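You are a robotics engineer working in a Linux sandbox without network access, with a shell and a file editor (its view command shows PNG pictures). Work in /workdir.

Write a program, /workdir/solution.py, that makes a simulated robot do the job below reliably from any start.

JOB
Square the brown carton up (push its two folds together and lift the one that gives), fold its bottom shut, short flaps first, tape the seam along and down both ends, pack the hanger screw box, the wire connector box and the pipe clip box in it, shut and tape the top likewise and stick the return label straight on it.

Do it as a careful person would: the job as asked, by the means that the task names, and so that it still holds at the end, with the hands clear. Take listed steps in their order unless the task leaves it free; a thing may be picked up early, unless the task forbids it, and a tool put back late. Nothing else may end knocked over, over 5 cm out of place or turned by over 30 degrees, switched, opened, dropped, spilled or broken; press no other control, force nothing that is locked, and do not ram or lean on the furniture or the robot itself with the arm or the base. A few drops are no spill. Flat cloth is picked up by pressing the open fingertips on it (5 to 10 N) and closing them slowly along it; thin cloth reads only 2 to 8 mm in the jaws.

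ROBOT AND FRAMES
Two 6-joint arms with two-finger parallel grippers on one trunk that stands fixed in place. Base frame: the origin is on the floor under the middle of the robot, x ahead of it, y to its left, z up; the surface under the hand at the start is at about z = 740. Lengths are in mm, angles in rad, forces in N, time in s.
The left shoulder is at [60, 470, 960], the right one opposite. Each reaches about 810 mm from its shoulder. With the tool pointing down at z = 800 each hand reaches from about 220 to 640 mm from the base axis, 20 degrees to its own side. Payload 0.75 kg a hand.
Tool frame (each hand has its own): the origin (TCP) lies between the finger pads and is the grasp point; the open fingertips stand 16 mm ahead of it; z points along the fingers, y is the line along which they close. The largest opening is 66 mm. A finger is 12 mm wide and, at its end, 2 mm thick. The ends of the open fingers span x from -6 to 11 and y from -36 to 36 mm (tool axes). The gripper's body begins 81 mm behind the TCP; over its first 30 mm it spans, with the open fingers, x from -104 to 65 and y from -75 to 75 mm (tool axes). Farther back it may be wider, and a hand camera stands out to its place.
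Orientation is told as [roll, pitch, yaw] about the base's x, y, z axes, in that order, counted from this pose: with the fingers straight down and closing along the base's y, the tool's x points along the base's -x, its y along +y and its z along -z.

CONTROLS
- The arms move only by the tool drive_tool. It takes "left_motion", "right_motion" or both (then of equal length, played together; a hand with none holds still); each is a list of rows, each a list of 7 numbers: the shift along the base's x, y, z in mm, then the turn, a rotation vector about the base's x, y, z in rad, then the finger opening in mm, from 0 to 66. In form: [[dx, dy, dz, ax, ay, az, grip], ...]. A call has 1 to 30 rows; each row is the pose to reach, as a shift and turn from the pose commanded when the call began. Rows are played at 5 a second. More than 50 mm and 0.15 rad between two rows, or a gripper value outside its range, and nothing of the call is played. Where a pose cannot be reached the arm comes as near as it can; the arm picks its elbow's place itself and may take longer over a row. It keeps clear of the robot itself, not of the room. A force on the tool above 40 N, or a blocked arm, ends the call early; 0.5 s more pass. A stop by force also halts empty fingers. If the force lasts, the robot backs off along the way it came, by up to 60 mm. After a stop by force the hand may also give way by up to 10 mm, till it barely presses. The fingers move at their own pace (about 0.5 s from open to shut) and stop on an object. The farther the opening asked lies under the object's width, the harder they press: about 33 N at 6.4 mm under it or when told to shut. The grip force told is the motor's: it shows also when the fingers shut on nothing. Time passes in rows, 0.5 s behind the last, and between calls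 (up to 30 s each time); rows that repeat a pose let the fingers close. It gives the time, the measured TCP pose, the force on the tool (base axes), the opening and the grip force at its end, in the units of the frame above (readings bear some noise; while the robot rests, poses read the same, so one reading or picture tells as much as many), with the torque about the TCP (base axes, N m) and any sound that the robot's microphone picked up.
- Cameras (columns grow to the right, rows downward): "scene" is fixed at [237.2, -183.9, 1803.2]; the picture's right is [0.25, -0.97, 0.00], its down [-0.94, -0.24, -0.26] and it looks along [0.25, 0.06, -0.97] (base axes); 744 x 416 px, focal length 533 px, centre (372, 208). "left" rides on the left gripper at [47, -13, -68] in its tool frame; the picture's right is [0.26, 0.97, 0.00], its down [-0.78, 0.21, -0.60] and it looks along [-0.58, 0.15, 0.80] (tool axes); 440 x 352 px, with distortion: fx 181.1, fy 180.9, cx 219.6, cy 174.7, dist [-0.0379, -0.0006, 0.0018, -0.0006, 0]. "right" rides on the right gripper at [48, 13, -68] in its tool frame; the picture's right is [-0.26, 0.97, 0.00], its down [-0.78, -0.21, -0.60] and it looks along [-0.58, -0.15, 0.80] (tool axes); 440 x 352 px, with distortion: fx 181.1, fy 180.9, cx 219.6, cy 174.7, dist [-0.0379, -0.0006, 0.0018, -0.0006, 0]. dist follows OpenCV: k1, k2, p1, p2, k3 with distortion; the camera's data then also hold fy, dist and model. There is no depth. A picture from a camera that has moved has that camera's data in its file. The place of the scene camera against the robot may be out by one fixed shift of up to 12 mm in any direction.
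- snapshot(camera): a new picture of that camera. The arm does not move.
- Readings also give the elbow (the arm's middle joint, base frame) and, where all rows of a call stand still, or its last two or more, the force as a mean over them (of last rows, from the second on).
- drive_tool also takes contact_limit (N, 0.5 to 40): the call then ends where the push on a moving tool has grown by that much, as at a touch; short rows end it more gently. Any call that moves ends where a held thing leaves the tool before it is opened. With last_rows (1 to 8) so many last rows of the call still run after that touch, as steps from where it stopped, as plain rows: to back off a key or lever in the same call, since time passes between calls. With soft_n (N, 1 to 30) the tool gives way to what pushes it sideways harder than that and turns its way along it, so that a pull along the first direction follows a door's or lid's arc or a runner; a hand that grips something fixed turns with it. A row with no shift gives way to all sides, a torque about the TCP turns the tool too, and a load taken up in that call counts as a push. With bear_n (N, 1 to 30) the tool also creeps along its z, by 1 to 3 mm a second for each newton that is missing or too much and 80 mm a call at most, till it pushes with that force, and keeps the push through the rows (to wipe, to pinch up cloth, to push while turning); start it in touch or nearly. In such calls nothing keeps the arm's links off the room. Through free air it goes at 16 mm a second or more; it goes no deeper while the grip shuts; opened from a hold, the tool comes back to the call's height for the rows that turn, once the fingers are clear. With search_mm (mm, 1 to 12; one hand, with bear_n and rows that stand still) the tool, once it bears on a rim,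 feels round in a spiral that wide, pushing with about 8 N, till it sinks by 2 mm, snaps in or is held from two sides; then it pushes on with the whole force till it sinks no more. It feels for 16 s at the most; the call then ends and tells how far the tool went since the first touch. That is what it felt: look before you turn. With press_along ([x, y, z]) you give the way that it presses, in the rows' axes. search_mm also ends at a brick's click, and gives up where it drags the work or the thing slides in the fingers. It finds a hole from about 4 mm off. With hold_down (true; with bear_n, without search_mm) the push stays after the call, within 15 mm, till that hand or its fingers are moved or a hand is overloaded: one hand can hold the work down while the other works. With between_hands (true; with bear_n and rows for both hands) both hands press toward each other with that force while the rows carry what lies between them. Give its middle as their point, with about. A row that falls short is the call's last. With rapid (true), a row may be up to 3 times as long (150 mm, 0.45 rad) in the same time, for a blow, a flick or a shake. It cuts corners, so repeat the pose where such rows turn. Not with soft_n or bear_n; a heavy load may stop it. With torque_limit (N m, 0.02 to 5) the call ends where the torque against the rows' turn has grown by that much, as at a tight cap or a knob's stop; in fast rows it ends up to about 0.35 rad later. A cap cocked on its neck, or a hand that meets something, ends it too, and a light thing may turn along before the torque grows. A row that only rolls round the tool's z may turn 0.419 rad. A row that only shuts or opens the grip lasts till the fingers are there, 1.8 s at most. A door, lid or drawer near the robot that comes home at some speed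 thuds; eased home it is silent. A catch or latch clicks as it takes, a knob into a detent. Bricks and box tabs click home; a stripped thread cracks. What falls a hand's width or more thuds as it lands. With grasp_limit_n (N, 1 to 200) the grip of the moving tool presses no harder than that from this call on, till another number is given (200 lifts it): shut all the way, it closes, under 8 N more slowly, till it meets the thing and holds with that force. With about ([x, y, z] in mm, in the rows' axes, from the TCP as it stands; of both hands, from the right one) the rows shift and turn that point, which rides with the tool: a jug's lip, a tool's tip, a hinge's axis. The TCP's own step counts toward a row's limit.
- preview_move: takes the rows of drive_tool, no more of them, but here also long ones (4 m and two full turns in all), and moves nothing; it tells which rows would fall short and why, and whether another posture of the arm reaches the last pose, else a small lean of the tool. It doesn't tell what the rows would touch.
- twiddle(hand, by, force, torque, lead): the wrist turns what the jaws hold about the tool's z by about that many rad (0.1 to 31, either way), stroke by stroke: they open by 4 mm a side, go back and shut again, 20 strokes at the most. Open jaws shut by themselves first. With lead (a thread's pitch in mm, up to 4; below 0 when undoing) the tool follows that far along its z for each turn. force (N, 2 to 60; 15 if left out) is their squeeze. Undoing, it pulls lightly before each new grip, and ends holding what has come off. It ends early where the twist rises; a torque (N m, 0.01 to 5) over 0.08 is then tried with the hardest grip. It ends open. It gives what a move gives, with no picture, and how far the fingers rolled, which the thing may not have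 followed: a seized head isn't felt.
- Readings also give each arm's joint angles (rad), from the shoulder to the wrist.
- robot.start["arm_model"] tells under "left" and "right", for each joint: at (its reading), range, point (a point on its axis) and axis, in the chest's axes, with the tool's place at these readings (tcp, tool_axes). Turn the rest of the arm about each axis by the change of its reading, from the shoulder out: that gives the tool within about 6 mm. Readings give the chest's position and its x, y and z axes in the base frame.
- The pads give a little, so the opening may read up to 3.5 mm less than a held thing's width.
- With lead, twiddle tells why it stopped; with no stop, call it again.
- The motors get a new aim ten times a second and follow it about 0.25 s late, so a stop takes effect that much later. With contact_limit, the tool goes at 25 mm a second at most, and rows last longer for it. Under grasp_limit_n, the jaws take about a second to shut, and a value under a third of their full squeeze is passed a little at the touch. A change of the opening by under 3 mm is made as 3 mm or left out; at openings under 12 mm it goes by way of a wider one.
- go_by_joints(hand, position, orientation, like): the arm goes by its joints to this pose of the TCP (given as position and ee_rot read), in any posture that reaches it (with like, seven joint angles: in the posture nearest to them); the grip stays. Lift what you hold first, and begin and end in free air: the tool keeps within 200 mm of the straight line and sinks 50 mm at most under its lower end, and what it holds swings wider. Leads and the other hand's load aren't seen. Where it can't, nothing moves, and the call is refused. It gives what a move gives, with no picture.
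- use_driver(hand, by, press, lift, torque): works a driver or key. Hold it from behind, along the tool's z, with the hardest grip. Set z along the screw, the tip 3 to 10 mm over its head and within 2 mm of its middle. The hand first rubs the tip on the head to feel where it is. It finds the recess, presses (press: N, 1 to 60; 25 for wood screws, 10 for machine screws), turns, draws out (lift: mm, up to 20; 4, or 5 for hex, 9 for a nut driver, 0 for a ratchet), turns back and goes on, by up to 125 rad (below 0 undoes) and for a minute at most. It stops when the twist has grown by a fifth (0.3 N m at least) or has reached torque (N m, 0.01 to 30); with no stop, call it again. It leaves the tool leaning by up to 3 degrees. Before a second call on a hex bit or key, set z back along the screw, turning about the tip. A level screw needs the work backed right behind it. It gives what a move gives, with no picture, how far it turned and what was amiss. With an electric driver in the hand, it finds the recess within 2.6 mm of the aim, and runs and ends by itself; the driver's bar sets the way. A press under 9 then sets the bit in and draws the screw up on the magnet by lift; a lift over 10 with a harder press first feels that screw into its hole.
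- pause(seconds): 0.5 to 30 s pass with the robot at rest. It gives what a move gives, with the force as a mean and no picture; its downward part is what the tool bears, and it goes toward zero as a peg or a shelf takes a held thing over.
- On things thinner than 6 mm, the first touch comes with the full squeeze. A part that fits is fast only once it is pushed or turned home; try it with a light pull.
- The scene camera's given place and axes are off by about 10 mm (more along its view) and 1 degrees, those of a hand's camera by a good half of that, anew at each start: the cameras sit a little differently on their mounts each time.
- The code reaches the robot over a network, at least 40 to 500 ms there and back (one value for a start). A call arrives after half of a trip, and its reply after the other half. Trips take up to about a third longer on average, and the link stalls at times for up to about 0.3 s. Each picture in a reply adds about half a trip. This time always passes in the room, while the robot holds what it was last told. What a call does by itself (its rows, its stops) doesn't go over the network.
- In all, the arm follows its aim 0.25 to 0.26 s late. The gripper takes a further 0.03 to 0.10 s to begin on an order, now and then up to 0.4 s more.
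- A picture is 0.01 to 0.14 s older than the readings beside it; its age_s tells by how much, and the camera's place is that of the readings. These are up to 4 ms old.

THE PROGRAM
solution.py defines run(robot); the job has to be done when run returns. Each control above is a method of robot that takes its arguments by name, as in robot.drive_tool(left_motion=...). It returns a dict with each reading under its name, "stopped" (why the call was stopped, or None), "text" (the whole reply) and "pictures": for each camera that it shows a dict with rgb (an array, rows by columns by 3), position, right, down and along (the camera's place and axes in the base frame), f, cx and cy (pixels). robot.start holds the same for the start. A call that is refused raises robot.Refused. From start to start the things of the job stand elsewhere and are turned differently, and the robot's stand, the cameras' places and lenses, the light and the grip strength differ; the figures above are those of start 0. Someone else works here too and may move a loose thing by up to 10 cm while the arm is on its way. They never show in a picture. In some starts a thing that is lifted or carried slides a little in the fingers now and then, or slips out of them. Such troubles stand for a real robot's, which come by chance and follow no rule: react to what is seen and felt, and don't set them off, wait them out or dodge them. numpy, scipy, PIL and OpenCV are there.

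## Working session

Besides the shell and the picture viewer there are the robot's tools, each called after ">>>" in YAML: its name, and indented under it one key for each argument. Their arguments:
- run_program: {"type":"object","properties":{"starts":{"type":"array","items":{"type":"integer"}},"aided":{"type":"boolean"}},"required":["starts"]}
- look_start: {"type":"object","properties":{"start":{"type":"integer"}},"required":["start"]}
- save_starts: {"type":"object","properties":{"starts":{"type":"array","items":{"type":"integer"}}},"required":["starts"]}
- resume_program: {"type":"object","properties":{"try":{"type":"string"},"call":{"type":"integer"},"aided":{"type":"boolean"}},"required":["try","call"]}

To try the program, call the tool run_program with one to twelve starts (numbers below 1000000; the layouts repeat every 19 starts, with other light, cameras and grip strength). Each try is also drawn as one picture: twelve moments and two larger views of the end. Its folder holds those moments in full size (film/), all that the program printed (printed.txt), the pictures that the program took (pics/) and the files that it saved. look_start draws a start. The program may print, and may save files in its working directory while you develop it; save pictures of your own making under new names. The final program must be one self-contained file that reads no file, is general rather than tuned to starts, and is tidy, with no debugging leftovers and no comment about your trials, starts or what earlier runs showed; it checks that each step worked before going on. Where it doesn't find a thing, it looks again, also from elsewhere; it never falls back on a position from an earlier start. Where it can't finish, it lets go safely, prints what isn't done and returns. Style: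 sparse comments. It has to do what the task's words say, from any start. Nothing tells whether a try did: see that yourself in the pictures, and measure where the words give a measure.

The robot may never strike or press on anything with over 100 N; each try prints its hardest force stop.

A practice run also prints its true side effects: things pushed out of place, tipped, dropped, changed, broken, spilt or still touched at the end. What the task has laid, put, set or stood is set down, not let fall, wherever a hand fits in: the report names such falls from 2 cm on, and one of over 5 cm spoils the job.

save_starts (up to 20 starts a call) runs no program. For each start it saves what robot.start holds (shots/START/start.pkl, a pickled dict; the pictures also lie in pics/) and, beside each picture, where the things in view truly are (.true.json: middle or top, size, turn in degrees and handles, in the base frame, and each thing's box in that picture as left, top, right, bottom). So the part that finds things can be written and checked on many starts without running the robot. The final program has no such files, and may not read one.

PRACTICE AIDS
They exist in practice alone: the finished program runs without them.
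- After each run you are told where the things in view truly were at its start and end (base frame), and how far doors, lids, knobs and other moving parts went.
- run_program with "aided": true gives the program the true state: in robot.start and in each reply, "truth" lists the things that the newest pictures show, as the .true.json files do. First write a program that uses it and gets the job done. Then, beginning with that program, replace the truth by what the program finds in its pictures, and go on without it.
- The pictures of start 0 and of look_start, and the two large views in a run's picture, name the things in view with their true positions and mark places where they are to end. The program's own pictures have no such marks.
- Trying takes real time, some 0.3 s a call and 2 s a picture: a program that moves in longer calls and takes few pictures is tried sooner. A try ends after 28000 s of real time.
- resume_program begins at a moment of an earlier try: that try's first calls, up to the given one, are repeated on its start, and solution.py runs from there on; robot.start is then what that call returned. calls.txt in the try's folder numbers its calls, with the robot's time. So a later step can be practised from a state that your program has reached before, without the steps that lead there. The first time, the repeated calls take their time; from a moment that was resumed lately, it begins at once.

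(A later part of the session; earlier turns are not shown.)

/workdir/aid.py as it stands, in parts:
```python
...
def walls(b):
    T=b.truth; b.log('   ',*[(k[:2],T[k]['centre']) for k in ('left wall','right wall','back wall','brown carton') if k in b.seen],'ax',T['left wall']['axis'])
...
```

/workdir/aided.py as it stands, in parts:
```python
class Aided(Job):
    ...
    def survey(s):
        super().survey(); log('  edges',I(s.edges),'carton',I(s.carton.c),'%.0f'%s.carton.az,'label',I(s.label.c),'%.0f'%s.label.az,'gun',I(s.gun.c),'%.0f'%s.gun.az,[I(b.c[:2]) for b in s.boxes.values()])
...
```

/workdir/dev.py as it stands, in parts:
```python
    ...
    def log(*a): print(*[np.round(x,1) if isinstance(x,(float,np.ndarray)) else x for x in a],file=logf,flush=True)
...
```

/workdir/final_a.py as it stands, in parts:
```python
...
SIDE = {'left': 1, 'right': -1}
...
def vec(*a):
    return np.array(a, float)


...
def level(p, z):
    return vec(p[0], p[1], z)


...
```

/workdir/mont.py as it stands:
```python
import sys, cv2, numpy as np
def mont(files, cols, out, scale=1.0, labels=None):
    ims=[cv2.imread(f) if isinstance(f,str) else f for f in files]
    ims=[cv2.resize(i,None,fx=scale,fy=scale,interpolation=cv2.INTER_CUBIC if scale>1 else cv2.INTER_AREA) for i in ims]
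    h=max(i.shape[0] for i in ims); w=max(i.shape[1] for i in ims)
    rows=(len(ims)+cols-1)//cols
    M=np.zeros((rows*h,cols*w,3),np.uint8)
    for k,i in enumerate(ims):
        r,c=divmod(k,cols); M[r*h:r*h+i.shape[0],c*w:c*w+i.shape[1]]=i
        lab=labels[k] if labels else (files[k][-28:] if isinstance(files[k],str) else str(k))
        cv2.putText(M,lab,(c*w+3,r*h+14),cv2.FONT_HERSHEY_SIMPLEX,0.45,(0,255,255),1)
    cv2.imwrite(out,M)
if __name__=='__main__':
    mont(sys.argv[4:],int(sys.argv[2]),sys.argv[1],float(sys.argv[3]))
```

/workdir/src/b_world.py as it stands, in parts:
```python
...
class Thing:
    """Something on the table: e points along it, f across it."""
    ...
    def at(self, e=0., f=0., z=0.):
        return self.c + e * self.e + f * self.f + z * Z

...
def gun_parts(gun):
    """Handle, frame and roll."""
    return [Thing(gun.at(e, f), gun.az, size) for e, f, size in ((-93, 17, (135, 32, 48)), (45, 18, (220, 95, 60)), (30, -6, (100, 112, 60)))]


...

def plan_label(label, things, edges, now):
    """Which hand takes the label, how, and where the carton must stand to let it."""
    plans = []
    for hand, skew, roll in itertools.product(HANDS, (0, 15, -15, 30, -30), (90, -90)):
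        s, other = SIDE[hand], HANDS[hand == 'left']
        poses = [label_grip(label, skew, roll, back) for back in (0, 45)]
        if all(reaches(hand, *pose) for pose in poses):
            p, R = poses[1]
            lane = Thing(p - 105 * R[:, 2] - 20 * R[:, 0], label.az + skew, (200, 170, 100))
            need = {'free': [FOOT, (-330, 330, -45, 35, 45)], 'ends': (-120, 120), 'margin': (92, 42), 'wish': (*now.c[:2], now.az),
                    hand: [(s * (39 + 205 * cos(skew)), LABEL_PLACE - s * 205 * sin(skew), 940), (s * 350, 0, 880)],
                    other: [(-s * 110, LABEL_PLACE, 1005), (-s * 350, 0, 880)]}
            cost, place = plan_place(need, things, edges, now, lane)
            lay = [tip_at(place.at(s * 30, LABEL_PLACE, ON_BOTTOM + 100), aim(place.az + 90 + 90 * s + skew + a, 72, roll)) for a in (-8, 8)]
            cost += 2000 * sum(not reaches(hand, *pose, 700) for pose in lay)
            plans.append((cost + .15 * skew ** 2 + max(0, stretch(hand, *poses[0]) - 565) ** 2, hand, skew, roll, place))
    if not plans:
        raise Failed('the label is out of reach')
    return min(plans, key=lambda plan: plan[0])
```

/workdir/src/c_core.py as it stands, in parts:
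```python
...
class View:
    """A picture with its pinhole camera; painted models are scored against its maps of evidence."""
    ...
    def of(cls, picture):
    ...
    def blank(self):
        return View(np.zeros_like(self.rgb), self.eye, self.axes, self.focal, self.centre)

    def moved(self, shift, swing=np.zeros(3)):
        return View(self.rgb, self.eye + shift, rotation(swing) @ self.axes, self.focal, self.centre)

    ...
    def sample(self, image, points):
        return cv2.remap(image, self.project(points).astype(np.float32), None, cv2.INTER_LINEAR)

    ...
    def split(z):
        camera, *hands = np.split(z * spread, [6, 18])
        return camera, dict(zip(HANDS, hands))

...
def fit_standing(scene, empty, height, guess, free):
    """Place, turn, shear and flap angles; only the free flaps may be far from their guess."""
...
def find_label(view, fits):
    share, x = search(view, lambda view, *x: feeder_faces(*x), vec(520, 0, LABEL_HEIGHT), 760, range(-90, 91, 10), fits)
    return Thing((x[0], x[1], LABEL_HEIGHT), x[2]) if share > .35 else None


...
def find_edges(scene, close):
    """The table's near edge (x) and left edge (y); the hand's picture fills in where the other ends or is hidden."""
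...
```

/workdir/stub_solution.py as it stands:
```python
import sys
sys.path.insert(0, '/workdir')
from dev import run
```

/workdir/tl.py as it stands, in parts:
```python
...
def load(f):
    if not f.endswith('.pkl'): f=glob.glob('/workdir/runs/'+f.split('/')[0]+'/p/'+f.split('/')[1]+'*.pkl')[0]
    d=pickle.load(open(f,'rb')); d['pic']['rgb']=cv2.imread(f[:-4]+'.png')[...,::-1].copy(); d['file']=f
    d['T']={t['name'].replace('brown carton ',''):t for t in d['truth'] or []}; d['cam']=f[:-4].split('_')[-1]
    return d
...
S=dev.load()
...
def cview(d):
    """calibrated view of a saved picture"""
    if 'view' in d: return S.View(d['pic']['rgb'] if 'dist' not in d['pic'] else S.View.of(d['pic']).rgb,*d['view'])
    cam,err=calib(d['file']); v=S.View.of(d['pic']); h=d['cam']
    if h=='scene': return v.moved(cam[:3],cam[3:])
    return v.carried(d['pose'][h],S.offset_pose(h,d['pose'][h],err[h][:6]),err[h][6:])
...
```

```bash
cd /workdir && cat tsq.py | head -30; sed -n '/^class View/,/def sample/p' src/c_core.py; cat runs/140_start1002/pics/896_scene.json; ls runs/140_start1002/pics | grep png | head -22 | tr '\n' ' '
```

```text
from tl import *
import re
S.log=lambda *a:0
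L=pickle.load(open('v/layouts.pkl','rb'))
KN={0:((288,352),(538,-698,10)),1:((276,452),(551,-558,1)),2:((232,446),(511,-623,21)),3:((280,302),(532,-780,21)),4:((280,236),(507,-781,2)),5:((328,450),(544,-597,11)),6:((184,306),(443,-677,14)),7:((226,252),(520,-765,17)),8:((326,354),(533,-716,24)),13:((278,402),(528,-693,4)),14:((274,400),(477,-650,-1)),16:((234,354),(462,-689,12)),17:((286,356),(510,-690,12)),
9:((290,430),(500,-620,10)),10:((286,334),(512,-640,27)),11:((342,432),(540,-621,-8)),12:((284,356),(493,-696,10)),15:((274,400),(544,-638,27)),18:((328,450),(544,-597,11))}
def scene(s):
    _,(c,az),(lc,laz),_=L[s]; edges,g=KN[s]; lab=S.Thing(lc,laz)
    return edges,S.Thing(c,az),lab,S.Thing(S.level(lab.at(14),740),laz,S.FEEDER),S.Thing((g[0],g[1],740),g[2],S.GUN)
if __name__=='__main__':
  for s in range(19):
    edges,k,lab,feeder,gun=scene(s); txt=''
    for st in 'square','bottom','top':
        need=S.STAGES[st]; c,p=S.plan_place(need,[feeder,*S.gun_parts(gun)],edges,k)
        gaps=[S.zone_gaps(p.c[None],p.az,need['free'],S.outlines(t))[0] for t in ([feeder],S.gun_parts(gun))]
        reach=[max(S.norm(S.level(p.at(e,f),z)-S.SHOULDER[h]) for e,f,z in need[h]) for h in S.HANDS]
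        txt+=f' | {c:5.0f} ({p.c[0]:.0f},{p.c[1]:.0f},{p.az}) g{gaps[0]:.0f},{gaps[1]:.0f} r{reach[0]:.0f},{reach[1]:.0f}'
    aside=S.Thing(gun.c-90*S.Y,gun.az); c,p=S.plan_place(S.STAGES['square'],[feeder,*S.gun_parts(aside)],edges,k); txt=txt[:43]+f' ASIDE {c:.0f} ({p.c[0]:.0f},{p.c[1]:.0f},{p.az}) gunY-leftedge {gun.c[1]-edges[1]:.0f}'
    print(s,edges[0],k.c[:2].astype(int),round(k.az),txt)
class View:
    """A picture with its pinhole camera; painted models are scored against its maps of evidence."""

    def __init__(self, rgb, eye, axes, focal, centre):
        self.rgb, self.eye, self.axes, self.focal, self.centre = rgb, eye, axes, focal, centre
        self.shape = rgb.shape[:2]

    @classmethod
    def of(cls, picture):
        rgb, focal = picture['rgb'], vec(picture['f'], picture.get('fy', picture['f']))
        centre = vec(picture['cx'], picture['cy'])
        if 'dist' in picture:
            lens = np.array([[focal[0], 0, centre[0]], [0, focal[1], centre[1]], [0, 0, 1]])
            rgb = cv2.undistort(np.ascontiguousarray(rgb), lens, vec(*picture['dist']))
        u, _, vt = np.linalg.svd(np.array([picture[key] for key in ('right', 'down', 'along')], float).T)
        return cls(rgb, vec(*picture['position']), u @ vt, focal, centre)

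    def blank(self):
        return View(np.zeros_like(self.rgb), self.eye, self.axes, self.focal, self.centre)

    def moved(self, shift, swing=np.zeros(3)):
        return View(self.rgb, self.eye + shift, rotation(swing) @ self.axes, self.focal, self.centre)

    def carried(self, old, new, slip):
        """A hand's camera, taken from one tool pose to another, with the error of its mount."""
        eye, axes = old[1].T @ (self.eye - old[0]) + slip[:3], rotation(slip[3:]) @ old[1].T @ self.axes
        return View(self.rgb, new[0] + new[1] @ eye, new[1] @ axes, self.focal, self.centre)

    def project(self, points):
        d = (points - self.eye) @ self.axes
        return d[..., :2] / np.maximum(d[..., 2:], 5) * self.focal + self.centre

    def rays(self, pixels):
        d = (pixels - self.centre) / self.focal
        return np.concatenate([d, np.ones_like(d[..., :1])], -1) @ self.axes.T

    def on_level(self, pixels, z):
        rays = self.rays(pixels)
        return self.eye + rays * ((z - self.eye[2]) / np.minimum(rays[..., 2], -.01))[..., None]

    def facing(self, point, span, grain):
        """The picture as if turned to a point: span mm wide there, at grain mm a pixel."""
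        along, n = unit(point - self.eye), int(span / grain)
        right = unit(np.cross(self.axes[:, 1], along))
        view = View(np.zeros((n, n)), self.eye, np.stack([right, np.cross(along, right), along], 1),
                    vec(1, 1) * norm(point - self.eye) / grain, vec(n, n) / 2)
        source = self.project(self.eye + 100 * view.rays(view.pixels())).astype(np.float32)
        view.rgb = cv2.remap(self.rgb, source, None, cv2.INTER_CUBIC)
        return view

    def from_above(self, point, span, grain):
        """The level through a point as if seen from straight above."""
        n = int(span / grain)
        view = View(np.zeros((n, n)), point + 1e5 * Z, np.diag([1., -1, -1]), vec(1, 1) * 1e5 / grain, vec(n, n) / 2)
        view.rgb = self.sample(self.rgb, view.on_level(view.pixels(), point[2]))
        return view

    def sample(self, image, points):
{"position": [365.0, 40.1, 1796.1], "right": [-0.9065, -0.4223, 0.0], "down": [-0.4166, 0.8943, -0.1635], "along": [0.069, -0.1482, -0.9865], "f": 385.8, "cx": 372.0, "cy": 208.0, "age_s": 0.139}000_left.png 000_right.png 000_scene.png 002_scene.png 003_left.png 004_right.png 006_left.png 007_right.png 010_left.png 011_right.png 014_left.png 015_right.png 017_left.png 018_right.png 021_left.png 022_right.png 025_scene.png 027_left.png 030_scene.png 031_scene.png 034_left.png 038_right.png 
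```

```bash
cd /workdir && cat tl.py | head -20; cat > pv.py <<'E'
"""views from the pictures of a plain run"""
from tl import *
import json,cv2
S.log=lambda *a:0
def pv(run,name):
    d=f'/workdir/runs/{run}/pics/{name}'; j=json.load(open(d+'.json')); j['rgb']=cv2.imread(d+'.png')[...,::-1].copy(); return S.View.of(j)
E
cat > /tmp/a.py <<'E'
from pv import *
r='140_start1002'
edges=S.find_edges(pv(r,'025_scene'),pv(r,'027_left')); print(edges)
sc=pv(r,'896_scene'); lab=S.find_label(sc,lambda p:p[...,0]>200); print(lab.c,lab.az)
feeder=S.Thing(S.level(lab.at(14),740),lab.az,S.FEEDER); gun=S.Thing((488,-646,740),-1,S.GUN)
for n in '896','906','908','916','936':
    v=pv(r,n+'_scene'); 
    for c in ((330,-30),(320,50)):
        f,x=S.fit_standing(v,v.blank(),S.ON_BOTTOM,S.vec(*c,92,0,90,90,90,90),()); print(n,round(f),x[:3])
k=S.Thing((335,-30,793),92)
p=S.plan_label(lab,[feeder,*S.gun_parts(gun)],edges,k); print(p[:4],p[4].c,p[4].az)
import itertools
src=open('/workdir/src/b_world.py').read(); i=src.index('def plan_label'); exec(src[i:].replace('return min(plans, key=lambda plan: plan[0])','return sorted(plans,key=lambda p:p[0])'),S.__dict__)
for p in S.plan_label(lab,[feeder,*S.gun_parts(gun)],edges,k): print(round(p[0]),p[1:4],p[4].c,p[4].az)
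E
PYTHONPATH=.:$PYTHONPATH python3 /tmp/a.py
```

```text
"""Test data loader."""
import cv2,numpy as np,pickle,glob,os,json
from mont import mont
np.set_printoptions(precision=1,suppress=True,linewidth=200)
def load(f):
    if not f.endswith('.pkl'): f=glob.glob('/workdir/runs/'+f.split('/')[0]+'/p/'+f.split('/')[1]+'*.pkl')[0]
    d=pickle.load(open(f,'rb')); d['pic']['rgb']=cv2.imread(f[:-4]+'.png')[...,::-1].copy(); d['file']=f
    d['T']={t['name'].replace('brown carton ',''):t for t in d['truth'] or []}; d['cam']=f[:-4].split('_')[-1]
    return d
def proj(pic,p):
    d=(np.asarray(p,float)-pic['position'])@np.array([pic['right'],pic['down'],pic['along']]).T
    return d[...,:2]/d[...,2:]*pic['f']+(pic['cx'],pic['cy'])
def crop(im,c,r,s):
    cx,cy=int(c[0]),int(c[1]); i=cv2.copyMakeBorder(im,400,400,400,400,0)
    return cv2.resize(i[cy+400-r:cy+400+r,cx+400-r:cx+400+r],None,fx=s,fy=s,interpolation=cv2.INTER_CUBIC)

if os.path.exists('/workdir/v/a.png'): os.remove('/workdir/v/a.png')
import dev,time
S=dev.load()
def true_standing(d,guess):
(np.float64(282.0), np.float64(406.0))
[512.1 -15.7 815. ] 32.82877939210756
896 2982 [370.7 -43.9  93.6]
896 2831 [369.8 -44.   93. ]
906 3262 [362.3  48.6  91.7]
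906 3394 [361.9  48.6  92. ]
908 3149 [362.2  51.3  91.3]
908 3335 [361.9  51.1  91.5]
916 2950 [371.   46.2  88.2]
916 3083 [370.8  45.8  87.4]
936 3143 [314.4  18.3 109.6]
936 3235 [314.6  18.2 109.5]
(np.float64(871.7097311432613), 'right', 0, 90) [350. 240.   0.] 90
872 ('right', 0, 90) [350. 240.   0.] 90
872 ('right', 0, -90) [350. 240.   0.] 90
905 ('right', -15, 90) [350. 240.   0.] 90
905 ('right', -15, -90) [350. 240.   0.] 90
1007 ('right', -30, 90) [350. 240.   0.] 90
1007 ('right', -30, -90) [350. 240.   0.] 90
1256 ('right', 30, 90) [340. 150.   0.] 90
1256 ('right', 30, -90) [340. 150.   0.] 90
1347 ('left', -30, 90) [340. 160.   0.] 90
3734 ('left', -30, -90) [ 375. -240.    0.] 100
```

```bash
cd /workdir && cp stub_solution.py solution.py && cp cfg.py cfg_full.py && cat > cfg.py <<'E'
exec(open('/workdir/aided.py').read())
def main(s):
    s.survey()
    log('edges',s.edges,'camera',list(s.camera),s.label.c,s.label.az,s.gun.c,s.gun.az,s.carton.c,s.carton.az,{n:(b.c,b.az) for n,b in s.boxes.items()})
E
sed -n 1,60p aided.py | cut -c1-220
```

```text
class Aided(Job):
    """Own perception throughout; the truth, where there is one, is only logged."""
    watch=0
    def snap(s,c): return s.view(c)
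    def has(s,n): return n in getattr(s,'seen',())
    def tstand(s):
        T={n:s.truth[n] for n in s.seen}; g=s.carton; cs=[]
        for n,t in T.items():
            if n.endswith('flap') and n.split()[0] in('front','back') and 'axis' in t and abs(t['axis'][2])<.2:
                pv=vec(*t['pivot']); az=wrap(azimuth(t['axis'])-90,180)+90; f=heading(az-90); cs.append((pv-np.sign((pv-g.c)@f)*87*f,az))
        if not cs: return None,{}
        k=Thing(level(np.mean([c for c,_ in cs],0),g.c[2]),np.mean([a for _,a in cs])); ang={}
        for n in FLAPS:
            m=f"{n} {'bottom' if g.c[2]>850 else 'top'} flap"
            if m in T:
                d=k.local(vec(*T[m]['pivot'])); ang[('left' if d[0]>0 else 'right') if n in('left','right') else ('back' if d[1]>0 else 'front')]=T[m]['now']
        return k,ang
    def shear(s): T=s.truth; return [T[k]['now'] if k!='back wall' else 180-T[k]['now'] for k in ('left wall','right wall','back wall') if s.has(k)][:1]
    def see_standing(s,*free,**kw):
        g=s.carton
        try: super().see_standing(*free,**kw)
        finally:
            k=s.carton; t,ang=s.tstand()
            log('  standing',I(k.c),'%.0f'%k.az,'moved',I((k.c-g.c)[:2]),'err',I([*(k.c-t.c)[:2],k.az-t.az]) if t else '?',' '.join(f"{n[0]}{'*'*(n in free)}{s.flaps[n]:.0f}/{ang.get(n,np.nan):.0f}".replace('/nan','') fo
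        return k
    def see_lying(s,wide=True):
        try: super().see_lying(wide)
        finally:
            k=s.carton; t=s.truth['inside'] if s.has('inside') else None
            log('  lying',I(k.c),'%.0f'%k.az,'ang %.0f'%s.wall_angle,s.shear(),'err',I([*(k.c-vec(*t['top'])-45*heading(t['yaw']+90))[:2],wrap(k.az-t['yaw']-180)]) if t else '?')
        return k
    def survey(s):
        super().survey(); log('  edges',I(s.edges),'carton',I(s.carton.c),'%.0f'%s.carton.az,'label',I(s.label.c),'%.0f'%s.label.az,'gun',I(s.gun.c),'%.0f'%s.gun.az,[I(b.c[:2]) for b in s.boxes.values()])
    def tgun(s,hand):
        t=s.truth['red tape gun']; c=vec(*t['centre']); h=vec(*t['handles'][0]); a=unit(c-h); R=s.pose(hand)[1]
        w=unit(np.cross(a,-SIDE[hand]*R[:,1])); u=turn(w,-10.3)@a; return h,np.stack([u,np.cross(w,u),w],1)
    def gst(s,tag,hand):
        txt=''
        if s.watch and s.truth:
            s.snap('scene'); k=s.tstand()[0]
            if s.has('red tape gun'):
                k=s.tk=k or getattr(s,'tk',s.carton); o,A=s.tgun(hand); txt=f"true {I(k.local(o+A@ROLLER_AT)*(SIDE[hand],1,1))} slope {np.degrees(np.arctan2(-A[2,0],-SIDE[hand]*A[:,0]@k.e)):.0f} carton {I([*s.carton.loca
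        log('  ',str((tuple(round(x) for x in tag[0]),tag[1])),'est',I(s.roller(hand)),txt,'g%.0f'%s.opening(hand),*(('holder',I(s.carton.local(s.tip(HANDS[hand=='left']))),I(s.carton.axes@s.force(HANDS[hand=='left'])),'
    def gpose(s,hand):
        if not(s.watch and s.truth): return
        s.snap('right')
        if s.has('red tape gun'):
            o,A=s.tgun(hand); R=s.pose(hand)[1]; log('   gun',hand,'true lean %.0f'%np.degrees(np.arctan2(A[:,0]@R[:,0],A[:,0]@R[:,2])),'off',I((o-s.tip(hand))@A),'held',I(s.held),'g%.0f'%s.opening(hand))
    def lab(s,tag):
        if not(s.watch and s.truth): return
        s.snap('scene'); k=s.tstand()[0] or s.carton
        if s.has('return label'): t=s.truth['return label']; log('  ',tag,I(k.local(vec(*t['centre']))),'yaw',round(wrap(t['yaw']+90-k.az,180)),'tilt',t['tilt'],s.sounds); s.sounds.clear()
def whole(job,first=0,last=99):
    for i,(words,*step) in list(enumerate(job.steps()))[first:last]:
        job.mark(f'{i} {words}')
        if not job.persist(*step): log('GAVE UP'); job.give_up(); return
    log('ALL DONE')
```

>>> run_program:
  starts: [1002,1004]
  aided: true

```text
start 1002: the program ran to its end; ended at 79 s after 35 calls; force stops 0; side effects: none; picture: runs/141_start1002/film.png
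truly, at the start (base frame, mm): brown carton middle [449.0, -262.0, 742.0], turned -104.0 degrees; hanger screw box middle [351.0, 96.0, 760.0], turned -93.0 degrees; brown carton inside top [406.0, -251.0, 828.0], turned -104.0 degrees; wire connector box middle [475.0, 209.0, 760.0], turned 83.0 degrees; pipe clip box middle [372.0, -27.0, 758.0], turned -175.0 degrees; return label middle [509.0, -2.0, 815.0], turned -59.0 degrees; brown carton left bottom flap middle [370.0, -205.0, 749.0], turned to 0.0 degrees (shut 90.0, open 0.0); brown carton front bottom flap middle [358.0, -238.0, 742.0], turned to 0.0 degrees (shut 90.0, open 0.0); brown carton left wall middle [457.0, -228.0, 749.0], turned to 2.0 degrees (shut 90.0, open 0.0); brown carton back bottom flap middle [315.0, -403.0, 752.0], turned to 0.0 degrees (shut 90.0, open 0.0); brown carton back wall middle [406.0, -426.0, 752.0], turned to 178.0 degrees (shut 90.0, open 0.0); brown carton left top flap middle [545.0, -250.0, 749.0], turned to 0.0 degrees (shut 90.0, open 0.0); brown carton front top flap middle [540.0, -285.0, 742.0], turned to 0.0 degrees (shut 90.0, open 0.0); label feeder middle [531.0, 11.0, 777.0], turned -59.0 degrees; brown carton back top flap middle [497.0, -450.0, 752.0], turned to 0.0 degrees (shut 90.0, open 0.0)
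truly, at the end (base frame, mm): brown carton middle [449.0, -262.0, 742.0], turned -104.0 degrees; hanger screw box middle [351.0, 96.0, 760.0], turned -93.0 degrees; brown carton inside top [406.0, -251.0, 828.0], turned -104.0 degrees; wire connector box middle [475.0, 209.0, 760.0], turned 83.0 degrees; pipe clip box middle [372.0, -27.0, 758.0], turned -175.0 degrees; return label middle [509.0, -2.0, 815.0], turned -59.0 degrees; brown carton back bottom flap middle [315.0, -403.0, 752.0], turned to 0.0 degrees (shut 90.0, open 0.0); brown carton back wall middle [406.0, -426.0, 752.0], turned to 178.0 degrees (shut 90.0, open 0.0); red tape gun middle [480.0, -647.0, 769.0], turned -3.0 degrees; brown carton back top flap middle [497.0, -450.0, 752.0], turned to 0.0 degrees (shut 90.0, open 0.0)
truly, parts that move: brown carton left bottom flap turns from 90 (shut) to 0 (open) degrees: 0 at the start, 0 to 0 on the way, 0 at the end; brown carton front bottom flap turns from 90 (shut) to 0 (open) degrees: 0 at the start, 0 to 0 on the way, 0 at the end; brown carton left wall turns from 90 (shut) to 0 (open) degrees: 2 at the start, 2 to 2 on the way, 2 at the end; brown carton back bottom flap turns from 90 (shut) to 0 (open) degrees: 0 at the start, 0 to 0 on the way, 0 at the end; brown carton back wall turns from 90 (shut) to 0 (open) degrees: 178 at the start, 178 to 178 on the way, 178 at the end; brown carton left top flap turns from 90 (shut) to 0 (open) degrees: 0 at the start, 0 to 0 on the way, 0 at the end; brown carton front top flap turns from 90 (shut) to 0 (open) degrees: 0 at the start, 0 to 0 on the way, 0 at the end; brown carton back top flap turns from 90 (shut) to 0 (open) degrees: 0 at the start, 0 to 0 on the way, 0 at the end

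start 1004: the program ran to its end; ended at 58 s after 29 calls; force stops 0; side effects: none; picture: runs/141_start1004/film.png
truly, at the start (base frame, mm): brown carton middle [420.0, -265.0, 742.0], turned -90.0 degrees; hanger screw box middle [275.0, -30.0, 760.0], turned 95.0 degrees; brown carton inside top [375.0, -265.0, 828.0], turned -90.0 degrees; wire connector box middle [435.0, 76.0, 760.0], turned -72.0 degrees; pipe clip box middle [405.0, -83.0, 758.0], turned -132.0 degrees; return label middle [520.0, -20.0, 815.0], turned -90.0 degrees; brown carton back wall middle [420.0, -435.0, 752.0], turned to 178.0 degrees (shut 90.0, open 0.0); brown carton back bottom flap middle [326.0, -435.0, 752.0], turned to 0.0 degrees (shut 90.0, open 0.0); label feeder middle [546.0, -20.0, 777.0], turned -90.0 degrees; brown carton back top flap middle [514.0, -435.0, 752.0], turned to 0.0 degrees (shut 90.0, open 0.0); brown carton front bottom flap middle [326.0, -265.0, 742.0], turned to 0.0 degrees (shut 90.0, open 0.0); brown carton left wall middle [420.0, -230.0, 749.0], turned to 2.0 degrees (shut 90.0, open 0.0); brown carton left bottom flap middle [330.0, -230.0, 749.0], turned to 0.0 degrees (shut 90.0, open 0.0); brown carton front top flap middle [514.0, -265.0, 742.0], turned to 0.0 degrees (shut 90.0, open 0.0); brown carton left top flap middle [510.0, -230.0, 749.0], turned to 0.0 degrees (shut 90.0, open 0.0); red tape gun middle [444.0, -696.0, 769.0], turned 10.0 degrees
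truly, at the end (base frame, mm): brown carton middle [420.0, -265.0, 742.0], turned -90.0 degrees; hanger screw box middle [275.0, -30.0, 760.0], turned 95.0 degrees; brown carton inside top [375.0, -265.0, 828.0], turned -90.0 degrees; wire connector box middle [435.0, 76.0, 760.0], turned -72.0 degrees; pipe clip box middle [405.0, -83.0, 758.0], turned -132.0 degrees; return label middle [520.0, -20.0, 815.0], turned -90.0 degrees; brown carton back bottom flap middle [326.0, -435.0, 752.0], turned to 0.0 degrees (shut 90.0, open 0.0); brown carton back wall middle [420.0, -435.0, 752.0], turned to 178.0 degrees (shut 90.0, open 0.0); red tape gun middle [444.0, -696.0, 769.0], turned 10.0 degrees
truly, parts that move: brown carton back wall turns from 90 (shut) to 0 (open) degrees: 178 at the start, 178 to 178 on the way, 178 at the end; brown carton back bottom flap turns from 90 (shut) to 0 (open) degrees: 0 at the start, 0 to 0 on the way, 0 at the end; brown carton back top flap turns from 90 (shut) to 0 (open) degrees: 0 at the start, 0 to 0 on the way, 0 at the end; brown carton front bottom flap turns from 90 (shut) to 0 (open) degrees: 0 at the start, 0 to 0 on the way, 0 at the end; brown carton left wall turns from 90 (shut) to 0 (open) degrees: 2 at the start, 2 to 2 on the way, 2 at the end; brown carton left bottom flap turns from 90 (shut) to 0 (open) degrees: 0 at the start, 0 to 0 on the way, 0 at the end; brown carton front top flap turns from 90 (shut) to 0 (open) degrees: 0 at the start, 0 to 0 on the way, 0 at the end; brown carton left top flap turns from 90 (shut) to 0 (open) degrees: 0 at the start, 0 to 0 on the way, 0 at the end
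```

```bash
cd /workdir && grep -h -A2 "edges" runs/141_start100[24]/log.txt | cut -c1-700; P=runs/140_start1004/pics; ls $P | grep png | sed -n '17,200p' | tr '\n' ' '; python3 mont.py v/a.png 3 0.66 runs/140_start1002/film/0[0-5]*.png
```

```text
  edges (272,394) carton (439,-266,744) 75 label (502,-5,815) 30 gun (476,-649,740) -1 ['(346,94)', '(469,203)', '(361,-27)']
edges (np.float64(272.0), np.float64(394.0)) camera [np.float64(-5.895539204049447), np.float64(5.348340746940407), np.float64(11.665154159653387), np.float64(0.006861695481051353), np.float64(0.002769769075077399), np.float64(-0.017780223280822925)] [502.4  -5.2 815. ] 29.7 [ 476.2 -649.1  740. ] -1.5 [ 439.2 -265.6  744. ] 75.0 {'hanger screw box': (array([346.4,  93.6, 740. ]), np.float64(86.69638390213076)), 'wire connector box': (array([469.3, 203.1, 740. ]), np.float64(82.33259368546096)), 'pipe clip box': (array([360.9, -26.5, 740. ]), np.float64(3.945141279998831))}
== end @call 35 pics 20 clock 79 real 90 cpu 22
--
  edges (232,356) carton (427,-261,744) 91 label (523,-16,815) 1 gun (463,-688,740) 12 ['(279,-28)', '(437,79)', '(407,-82)']
edges (np.float64(232.0), np.float64(356.0)) camera [np.float64(15.765466844285221), np.float64(19.875699684288268), np.float64(-1.2720645920063565), np.float64(-0.007222896849556166), np.float64(0.0229668460763253), np.float64(0.017029850857228714)] [523.3 -15.9 815. ] 1.2 [ 462.7 -688.3  740. ] 12.2 [ 426.5 -261.2  744. ] 91.1 {'hanger screw box': (array([279.1, -28. , 740. ]), np.float64(95.90525385795975)), 'wire connector box': (array([437. ,  79.3, 740. ]), np.float64(108.768109773997)), 'pipe clip box': (array([406.9, -81.9, 740. ]), np.float64(50.031498035675554))}
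== end @call 29 pics 18 clock 57 real 69 cpu 17
025_scene.png 027_left.png 030_scene.png 031_scene.png 034_right.png 037_right.png 049_right.png 052_right.png 056_left.png 073_left.png 091_right.png 094_right.png 101_scene.png 102_scene.png 103_scene.png 106_left.png 110_right.png 114_left.png 117_left.png 121_right.png 124_left.png 128_left.png 131_right.png 138_scene.png 139_scene.png 140_scene.png 142_left.png 146_right.png 150_left.png 153_left.png 157_right.png 160_left.png 164_left.png 167_right.png 173_scene.png 174_scene.png 175_scene.png 177_left.png 181_right.png 184_left.png 187_left.png 191_right.png 194_left.png 198_left.png 201_right.png 207_scene.png 208_scene.png 209_scene.png 211_left.png 214_right.png 218_left.png 221_left.png 224_right.png 228_left.png 231_left.png 234_right.png 241_scene.png 242_scene.png 243_scene.png 245_left.png 248_right.png 252_left.png 255_left.png 258_right.png 261_left.png 265_left.png 268_right.png 274_scene.png 275_scene.png 276_scene.png 278_left.png 281_right.png 284_left.png 288_left.png 291_right.png 294_left.png 298_left.png 301_right.png 307_scene.png 308_scene.png 309_scene.png 311_left.png 314_right.png 317_left.png 321_left.png 324_right.png 327_left.png 330_left.png 334_right.png 
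```

```bash
cd /workdir && cat > /tmp/a.py <<'E'
from pv import *
r='140_start1002'; cam=S.vec(-5.8955,5.348,11.665,0.00686,0.00277,-0.01778)
edges=(272,394)
def sv(n): return pv(r,n+'_scene').moved(cam[:3],cam[3:])
src=open('/workdir/src/b_world.py').read(); i=src.index('def plan_label'); exec(src[i:].replace('return min(plans, key=lambda plan: plan[0])','return sorted(plans,key=lambda p:p[0])'),S.__dict__)
for n in '896','936':
    sc=sv(n); lab=S.find_label(sc,lambda p:p[...,0]>200); print(lab.c,lab.az)
    feeder=S.Thing(S.level(lab.at(14),740),lab.az,S.FEEDER); gun=S.Thing((476,-649,740),-1,S.GUN)
    f,x=S.fit_standing(sc,sc.blank(),S.ON_BOTTOM,S.vec(330,-20,92,0,90,90,90,90),()); print(n,round(f),x[:3])
    k=S.Thing((*x[:2],793),x[2])
    for p in S.plan_label(lab,[feeder,*S.gun_parts(gun)],edges,k): print(round(p[0]),p[1:4],p[4].c,p[4].az)
E
PYTHONPATH=.:$PYTHONPATH python3 /tmp/a.py;  P=runs/140_start1004/pics; python3 mont.py v/a.png 3 1 $P/031_scene.png $P/101_scene.png $P/091_right.png $P/094_right.png $P/106_left.png $P/110_right.png
```

```text
[504.6  -6.3 815. ] 31.425701072407215
896 3085 [360.2 -32.2  91.6]
7528 ('right', 30, 90) [330.  60.   0.] 90
7563 ('right', 0, 90) [330. 110.   0.] 90
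7596 ('right', 30, -90) [330.  80.   0.] 90
7667 ('right', 0, -90) [330. 140.   0.] 90
8456 ('left', -30, -90) [ 340. -240.    0.] 100
9666 ('right', -15, 90) [330. 130.   0.] 90
9807 ('right', -15, -90) [330. 170.   0.] 90
9838 ('right', -30, 90) [330. 150.   0.] 90
9980 ('right', -30, -90) [330. 190.   0.] 90
10838 ('left', -30, 90) [ 340. -260.    0.] 100
[502.4  -5.8 815. ] 30.338335782081078
936 3228 [305.8  30.8 108.3]
1248 ('right', 0, 90) [345. 200.   0.] 90
1248 ('right', 0, -90) [345. 200.   0.] 90
2163 ('left', -30, 90) [335. 160.   0.] 90
2678 ('left', -30, -90) [ 410. -230.    0.] 110
3281 ('right', -15, 90) [345. 200.   0.] 90
3281 ('right', -15, -90) [345. 200.   0.] 90
3383 ('right', -30, 90) [345. 200.   0.] 90
3419 ('right', 30, 90) [345. 200.   0.] 90
3419 ('right', 30, -90) [345. 200.   0.] 90
3436 ('right', -30, -90) [340. 210.   0.] 90
```

View /workdir/v/a.png

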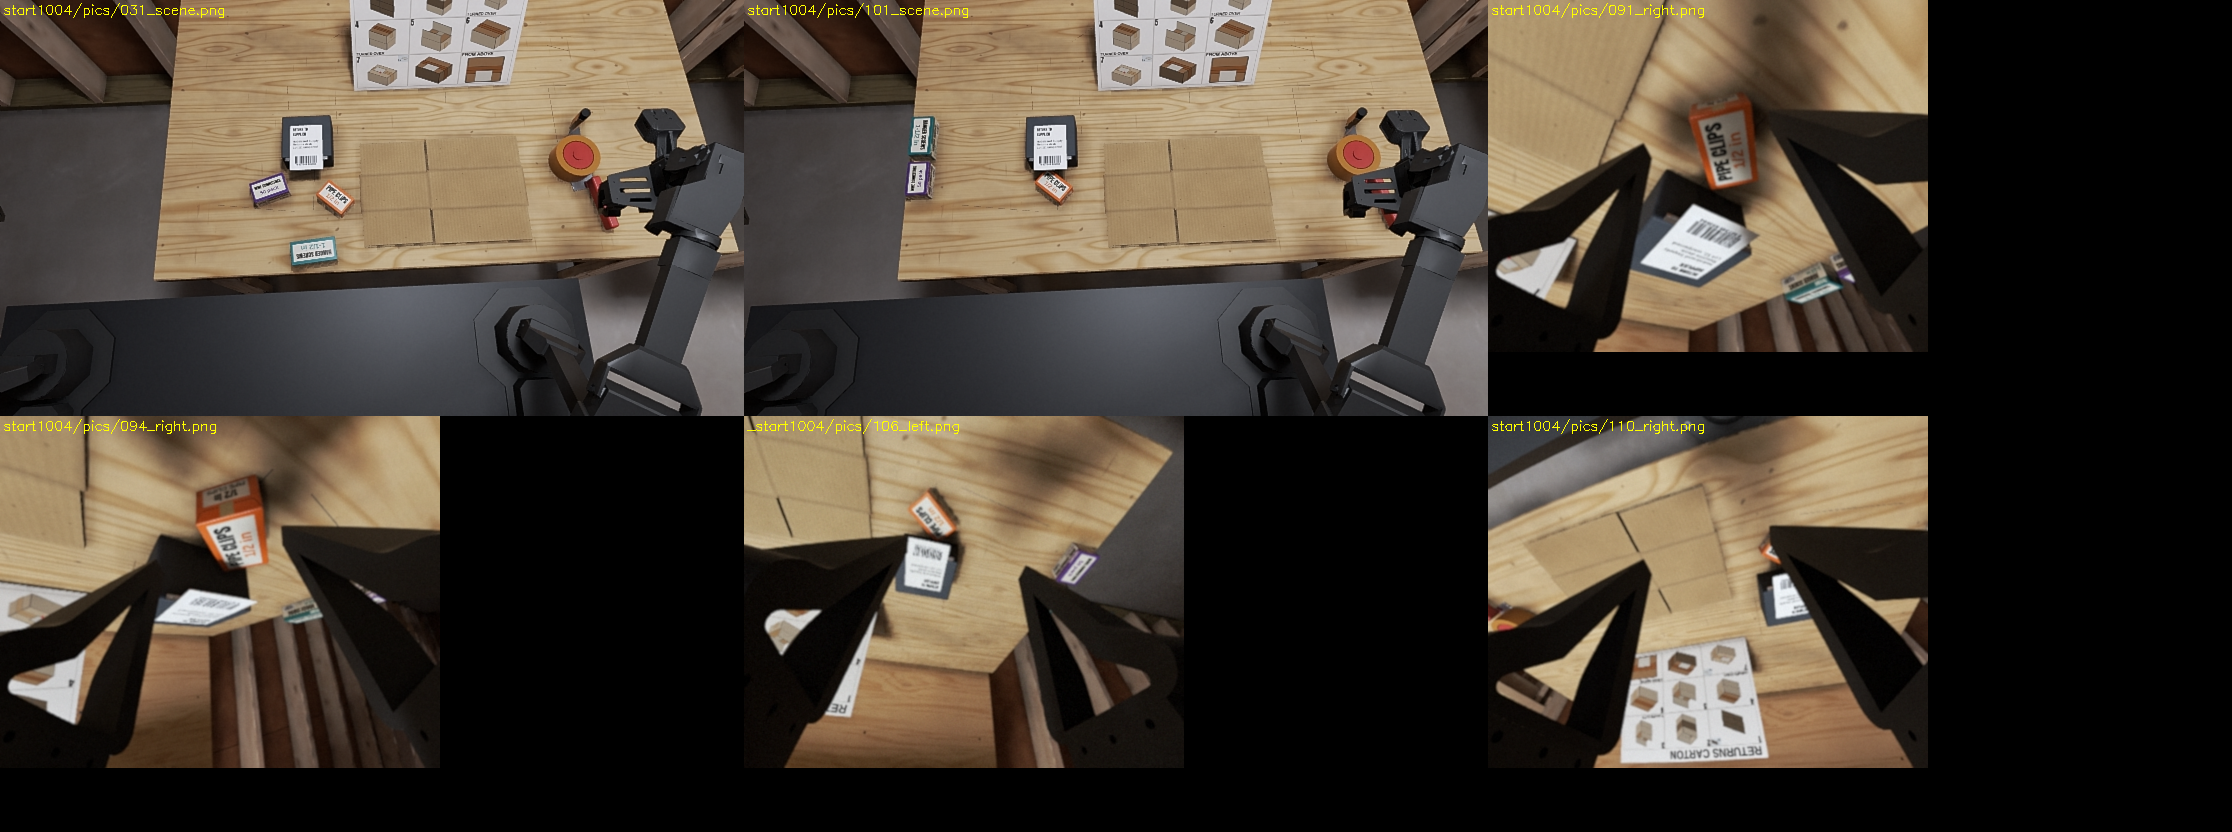

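```bash
cd /workdir && cat > ends.py <<'E'
"""end-wall pictures of the tape checks in plain runs: ends.py RUN [starts]"""
import sys,glob,os,re,json,cv2,numpy as np
from mont import mont
run=sys.argv[1]; ims=[];labs=[]; every='all' in sys.argv; want=[a for a in sys.argv[2:] if a!='all']
for d in sorted(glob.glob(f'/workdir/runs/{run}_start*'),key=lambda d:int(d.split('start')[-1])):
    s=d.split('start')[-1]
    if want and s not in want: continue
    fs=sorted(glob.glob(d+'/pics/*.json'),key=lambda f:int(os.path.basename(f).split('_')[0])); J=[json.load(open(f)) for f in fs]
    pairs=[(i,J[i]['position'][2]) for i in range(2,len(fs)-1) if fs[i].endswith('left.json') and fs[i+1].endswith('right.json') and 'scene' in fs[i-1] and 'scene' in fs[i-2]
           and J[i]['along'][1]<-.7 and J[i+1]['along'][1]>.7]
    bottom=[i for i,z in pairs if z>965]; top=[i for i,z in pairs if z<=965]
    for tag,i in ([('b',i) for i in bottom]+[('t',i) for i in top]) if every else [('b',(bottom or [None])[-1]),('t',(top or [None])[-1])]:
        for j in 0,1:
            if i is None: ims.append(np.zeros((170,240,3),np.uint8)); labs.append(s+' none'); continue
            im=cv2.imread(fs[i+j][:-5]+'.png')[::-1,::-1]; ims.append(np.ascontiguousarray(im[165:335,100:340])); labs.append(f'{s} {tag} {os.path.basename(fs[i+j])[:-5]}')
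mont(ims,8,'/workdir/v/a.png',1.0,labs)
E
python3 ends.py 140
```

```text
(no output)
```

View /workdir/v/a.png

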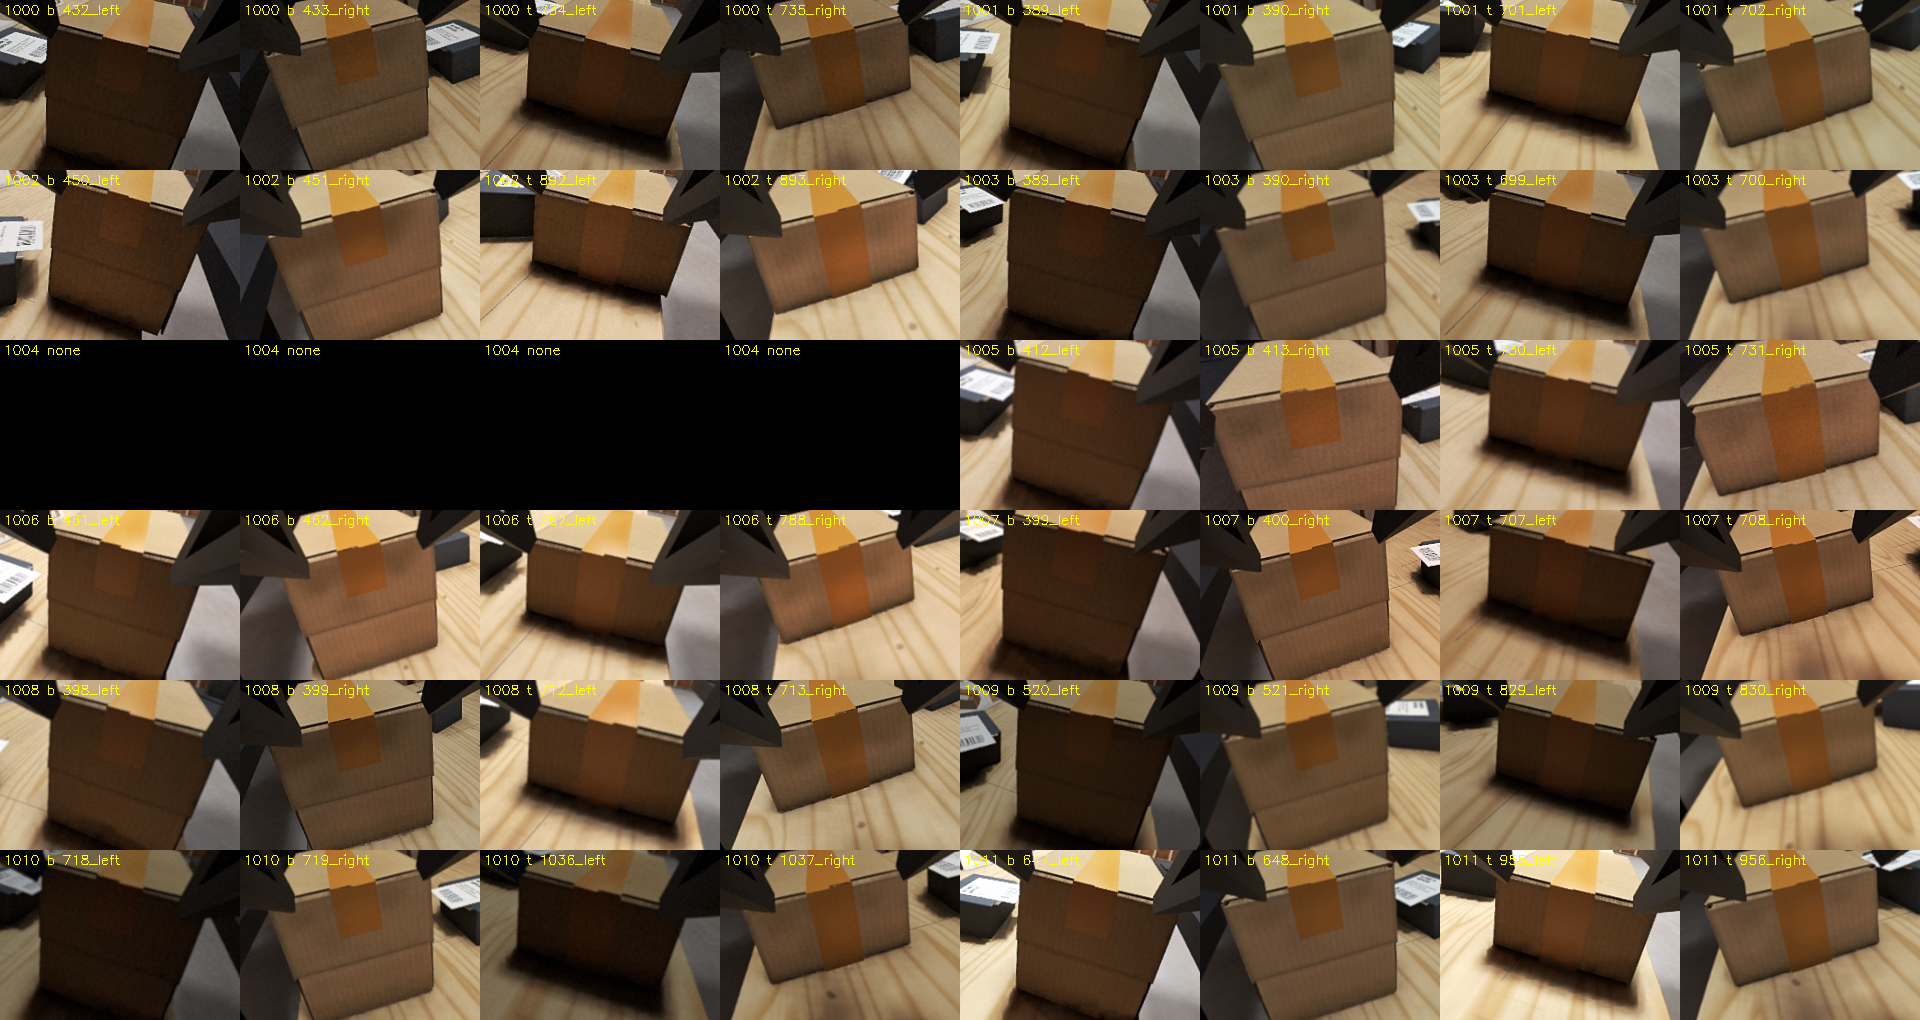

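```bash
cd /workdir && python3 ends.py 140 1010 all && python3 - <<'E'
import cv2,numpy as np
im=cv2.imread('/workdir/v/a.png').astype(float)
out=im.copy()
for r in range(0,im.shape[0],170):
    for c in range(0,im.shape[1],240):
        t=im[r:r+170,c:c+240]; m=np.median(t[60:110,90:150])+1; out[r:r+170,c:c+240]=np.clip(t*80/m,0,255)
cv2.imwrite('/workdir/v/a.png',out.astype(np.uint8))
E
sed -n '/def tones/,/def /p' src/c_core.py
```

```text
    def tones(self, sigma=.8):
        """Logarithms of brightness, of red over green and of green over blue."""
        r, g, b = np.log(blur(self.rgb.astype(np.float32), sigma) + 8).transpose(2, 0, 1)
        return np.array([(r + g + b) / 3, r - g, g - b])

    def weigh(self, regions, edges):
```

View /workdir/v/a.png

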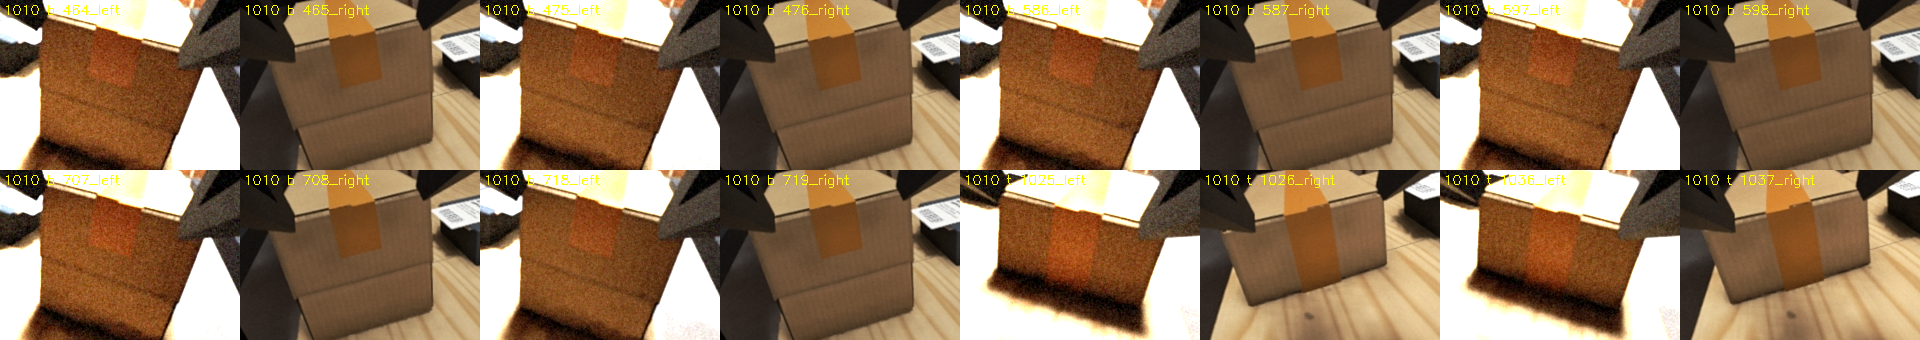

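```bash
cd /workdir && cat ttape.py; cat wallpics.py | head -30; ls -d runs/1[23]*_start* | wc -l; df -h /workdir | tail -1
```

```text
from tl import *
import sys
rows=[]
S.log=lambda *a: rows.append(a[-1])
W=[]
for run in sorted(sum((glob.glob(f'/workdir/runs/{r}_start*') for r in sys.argv[1:]),[])):
    txt=run.split('start')[1]
    for f in sorted(glob.glob(run+'/p/*_left.pkl')+glob.glob(run+'/p/*_right.pkl')):
        d=pickle.load(open(f,'rb'))
        if 'bare_halves' not in d['who']: continue
        d=load(f); v=cview(d); k=S.Thing(*d['carton']); S.taped([v],k,S.SIDE[d['cam']]); w=rows[-1][12:]; W.append(w)
        if w.min()<9: txt+=f" {d['cam'][0]}{f.split('/')[-1][:4]}{w}"
    print(txt)
W=np.array(W); print(np.bincount(np.minimum(W.ravel(),15)))
from tl import *
import sys
out=[];lab=[]
for run in sys.argv[1:]:
    run,h,n=run.split(':')
    fs=[f for f in sorted(glob.glob(f'/workdir/runs/{run}/p/*_{h}.pkl')) if 'bare_halves' in pickle.load(open(f,'rb'))['who']]
    for f in fs[-int(n):]:
        d=load(f); v=cview(d); k=S.Thing(*d['carton']); s=S.SIDE[h]
        ff,z=np.meshgrid(np.arange(-100,100,.6),np.arange(70,-50,-.6))
        out.append(v.sample(v.rgb,k.c+s*124*k.e+ff[...,None]*k.f+z[...,None]*S.Z)[...,::-1]); lab.append(run.split('start')[1]+h[0]+f[-15:-9])
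mont(out,4,'v/a.png',1,lab)
95
/dev/vda        252G   18G   65G  22% /
```

```bash
cd /workdir && cat > twall2.py <<'E'
from tl import *
import sys
S.log=lambda *a:0
out=[]
for run in sorted(sum((glob.glob(f'/workdir/runs/{r}_start*') for r in sys.argv[1:]),[])):
    for f in sorted(glob.glob(run+'/p/*_left.pkl')+glob.glob(run+'/p/*_right.pkl')):
        d=pickle.load(open(f,'rb'))
        if 'bare_halves' not in d['who']: continue
        d=load(f); v=cview(d); k=S.Thing(*d['carton']); s=S.SIDE[d['cam']]
        ff,z=np.meshgrid(np.arange(-70,70.1,1),np.arange(64,-10,-1.))
        out.append((run.split('/')[-1].replace('start','')+d['cam'][0]+f.split('/')[-1][:4],v.sample(v.rgb,k.c+s*124*k.e+ff[...,None]*k.f+z[...,None]*S.Z)))
pickle.dump(out,open('v/walls.pkl','wb')); print(len(out))
E
python3 twall2.py 124 127 134 135 139
cat > /tmp/b.py <<'E'
import pickle,numpy as np,cv2
from mont import mont
W=pickle.load(open('v/walls.pkl','rb'))
def stat(im,off):
    im=im.astype(float); res=[]
    for down in 13,21,29,37:
        band=im[10+down-4:10+down+4]
        t=[np.log(band[:,70+a:70+b].mean((0,1))+off) for a,b in ((-46,-32),(-15,15),(32,46))]
        rg=[x[0]-x[1] for x in t]; gb=[x[1]-x[2] for x in t]
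        res.append((min(rg[1]-rg[0],rg[1]-rg[2]),min(gb[1]-gb[0],gb[1]-gb[2]),np.exp(t[1]).mean()))
    return np.array(res)
A=np.array([stat(im,2) for _,im in W]).reshape(-1,3)
img=np.full((600,1200,3),255,np.uint8)
for rg,gb,l in A:
    cv2.circle(img,(int(150+rg*1200),int(500-gb*500)),2,(255,0,0) if l>45 else (0,0,255),-1)
    cv2.circle(img,(int(750+rg*1200),int(590-l*3)),2,(0,0,0),-1)
for x in 150,750:
    for d in 0,.05,.1: cv2.line(img,(int(x+d*1200),0),(int(x+d*1200),600),(0,200,0))
cv2.line(img,(0,500),(600,500),(0,200,0))
cv2.imwrite('v/a.png',img)
E
PYTHONPATH=.:$PYTHONPATH python3 /tmp/b.py
```

```text
362
```

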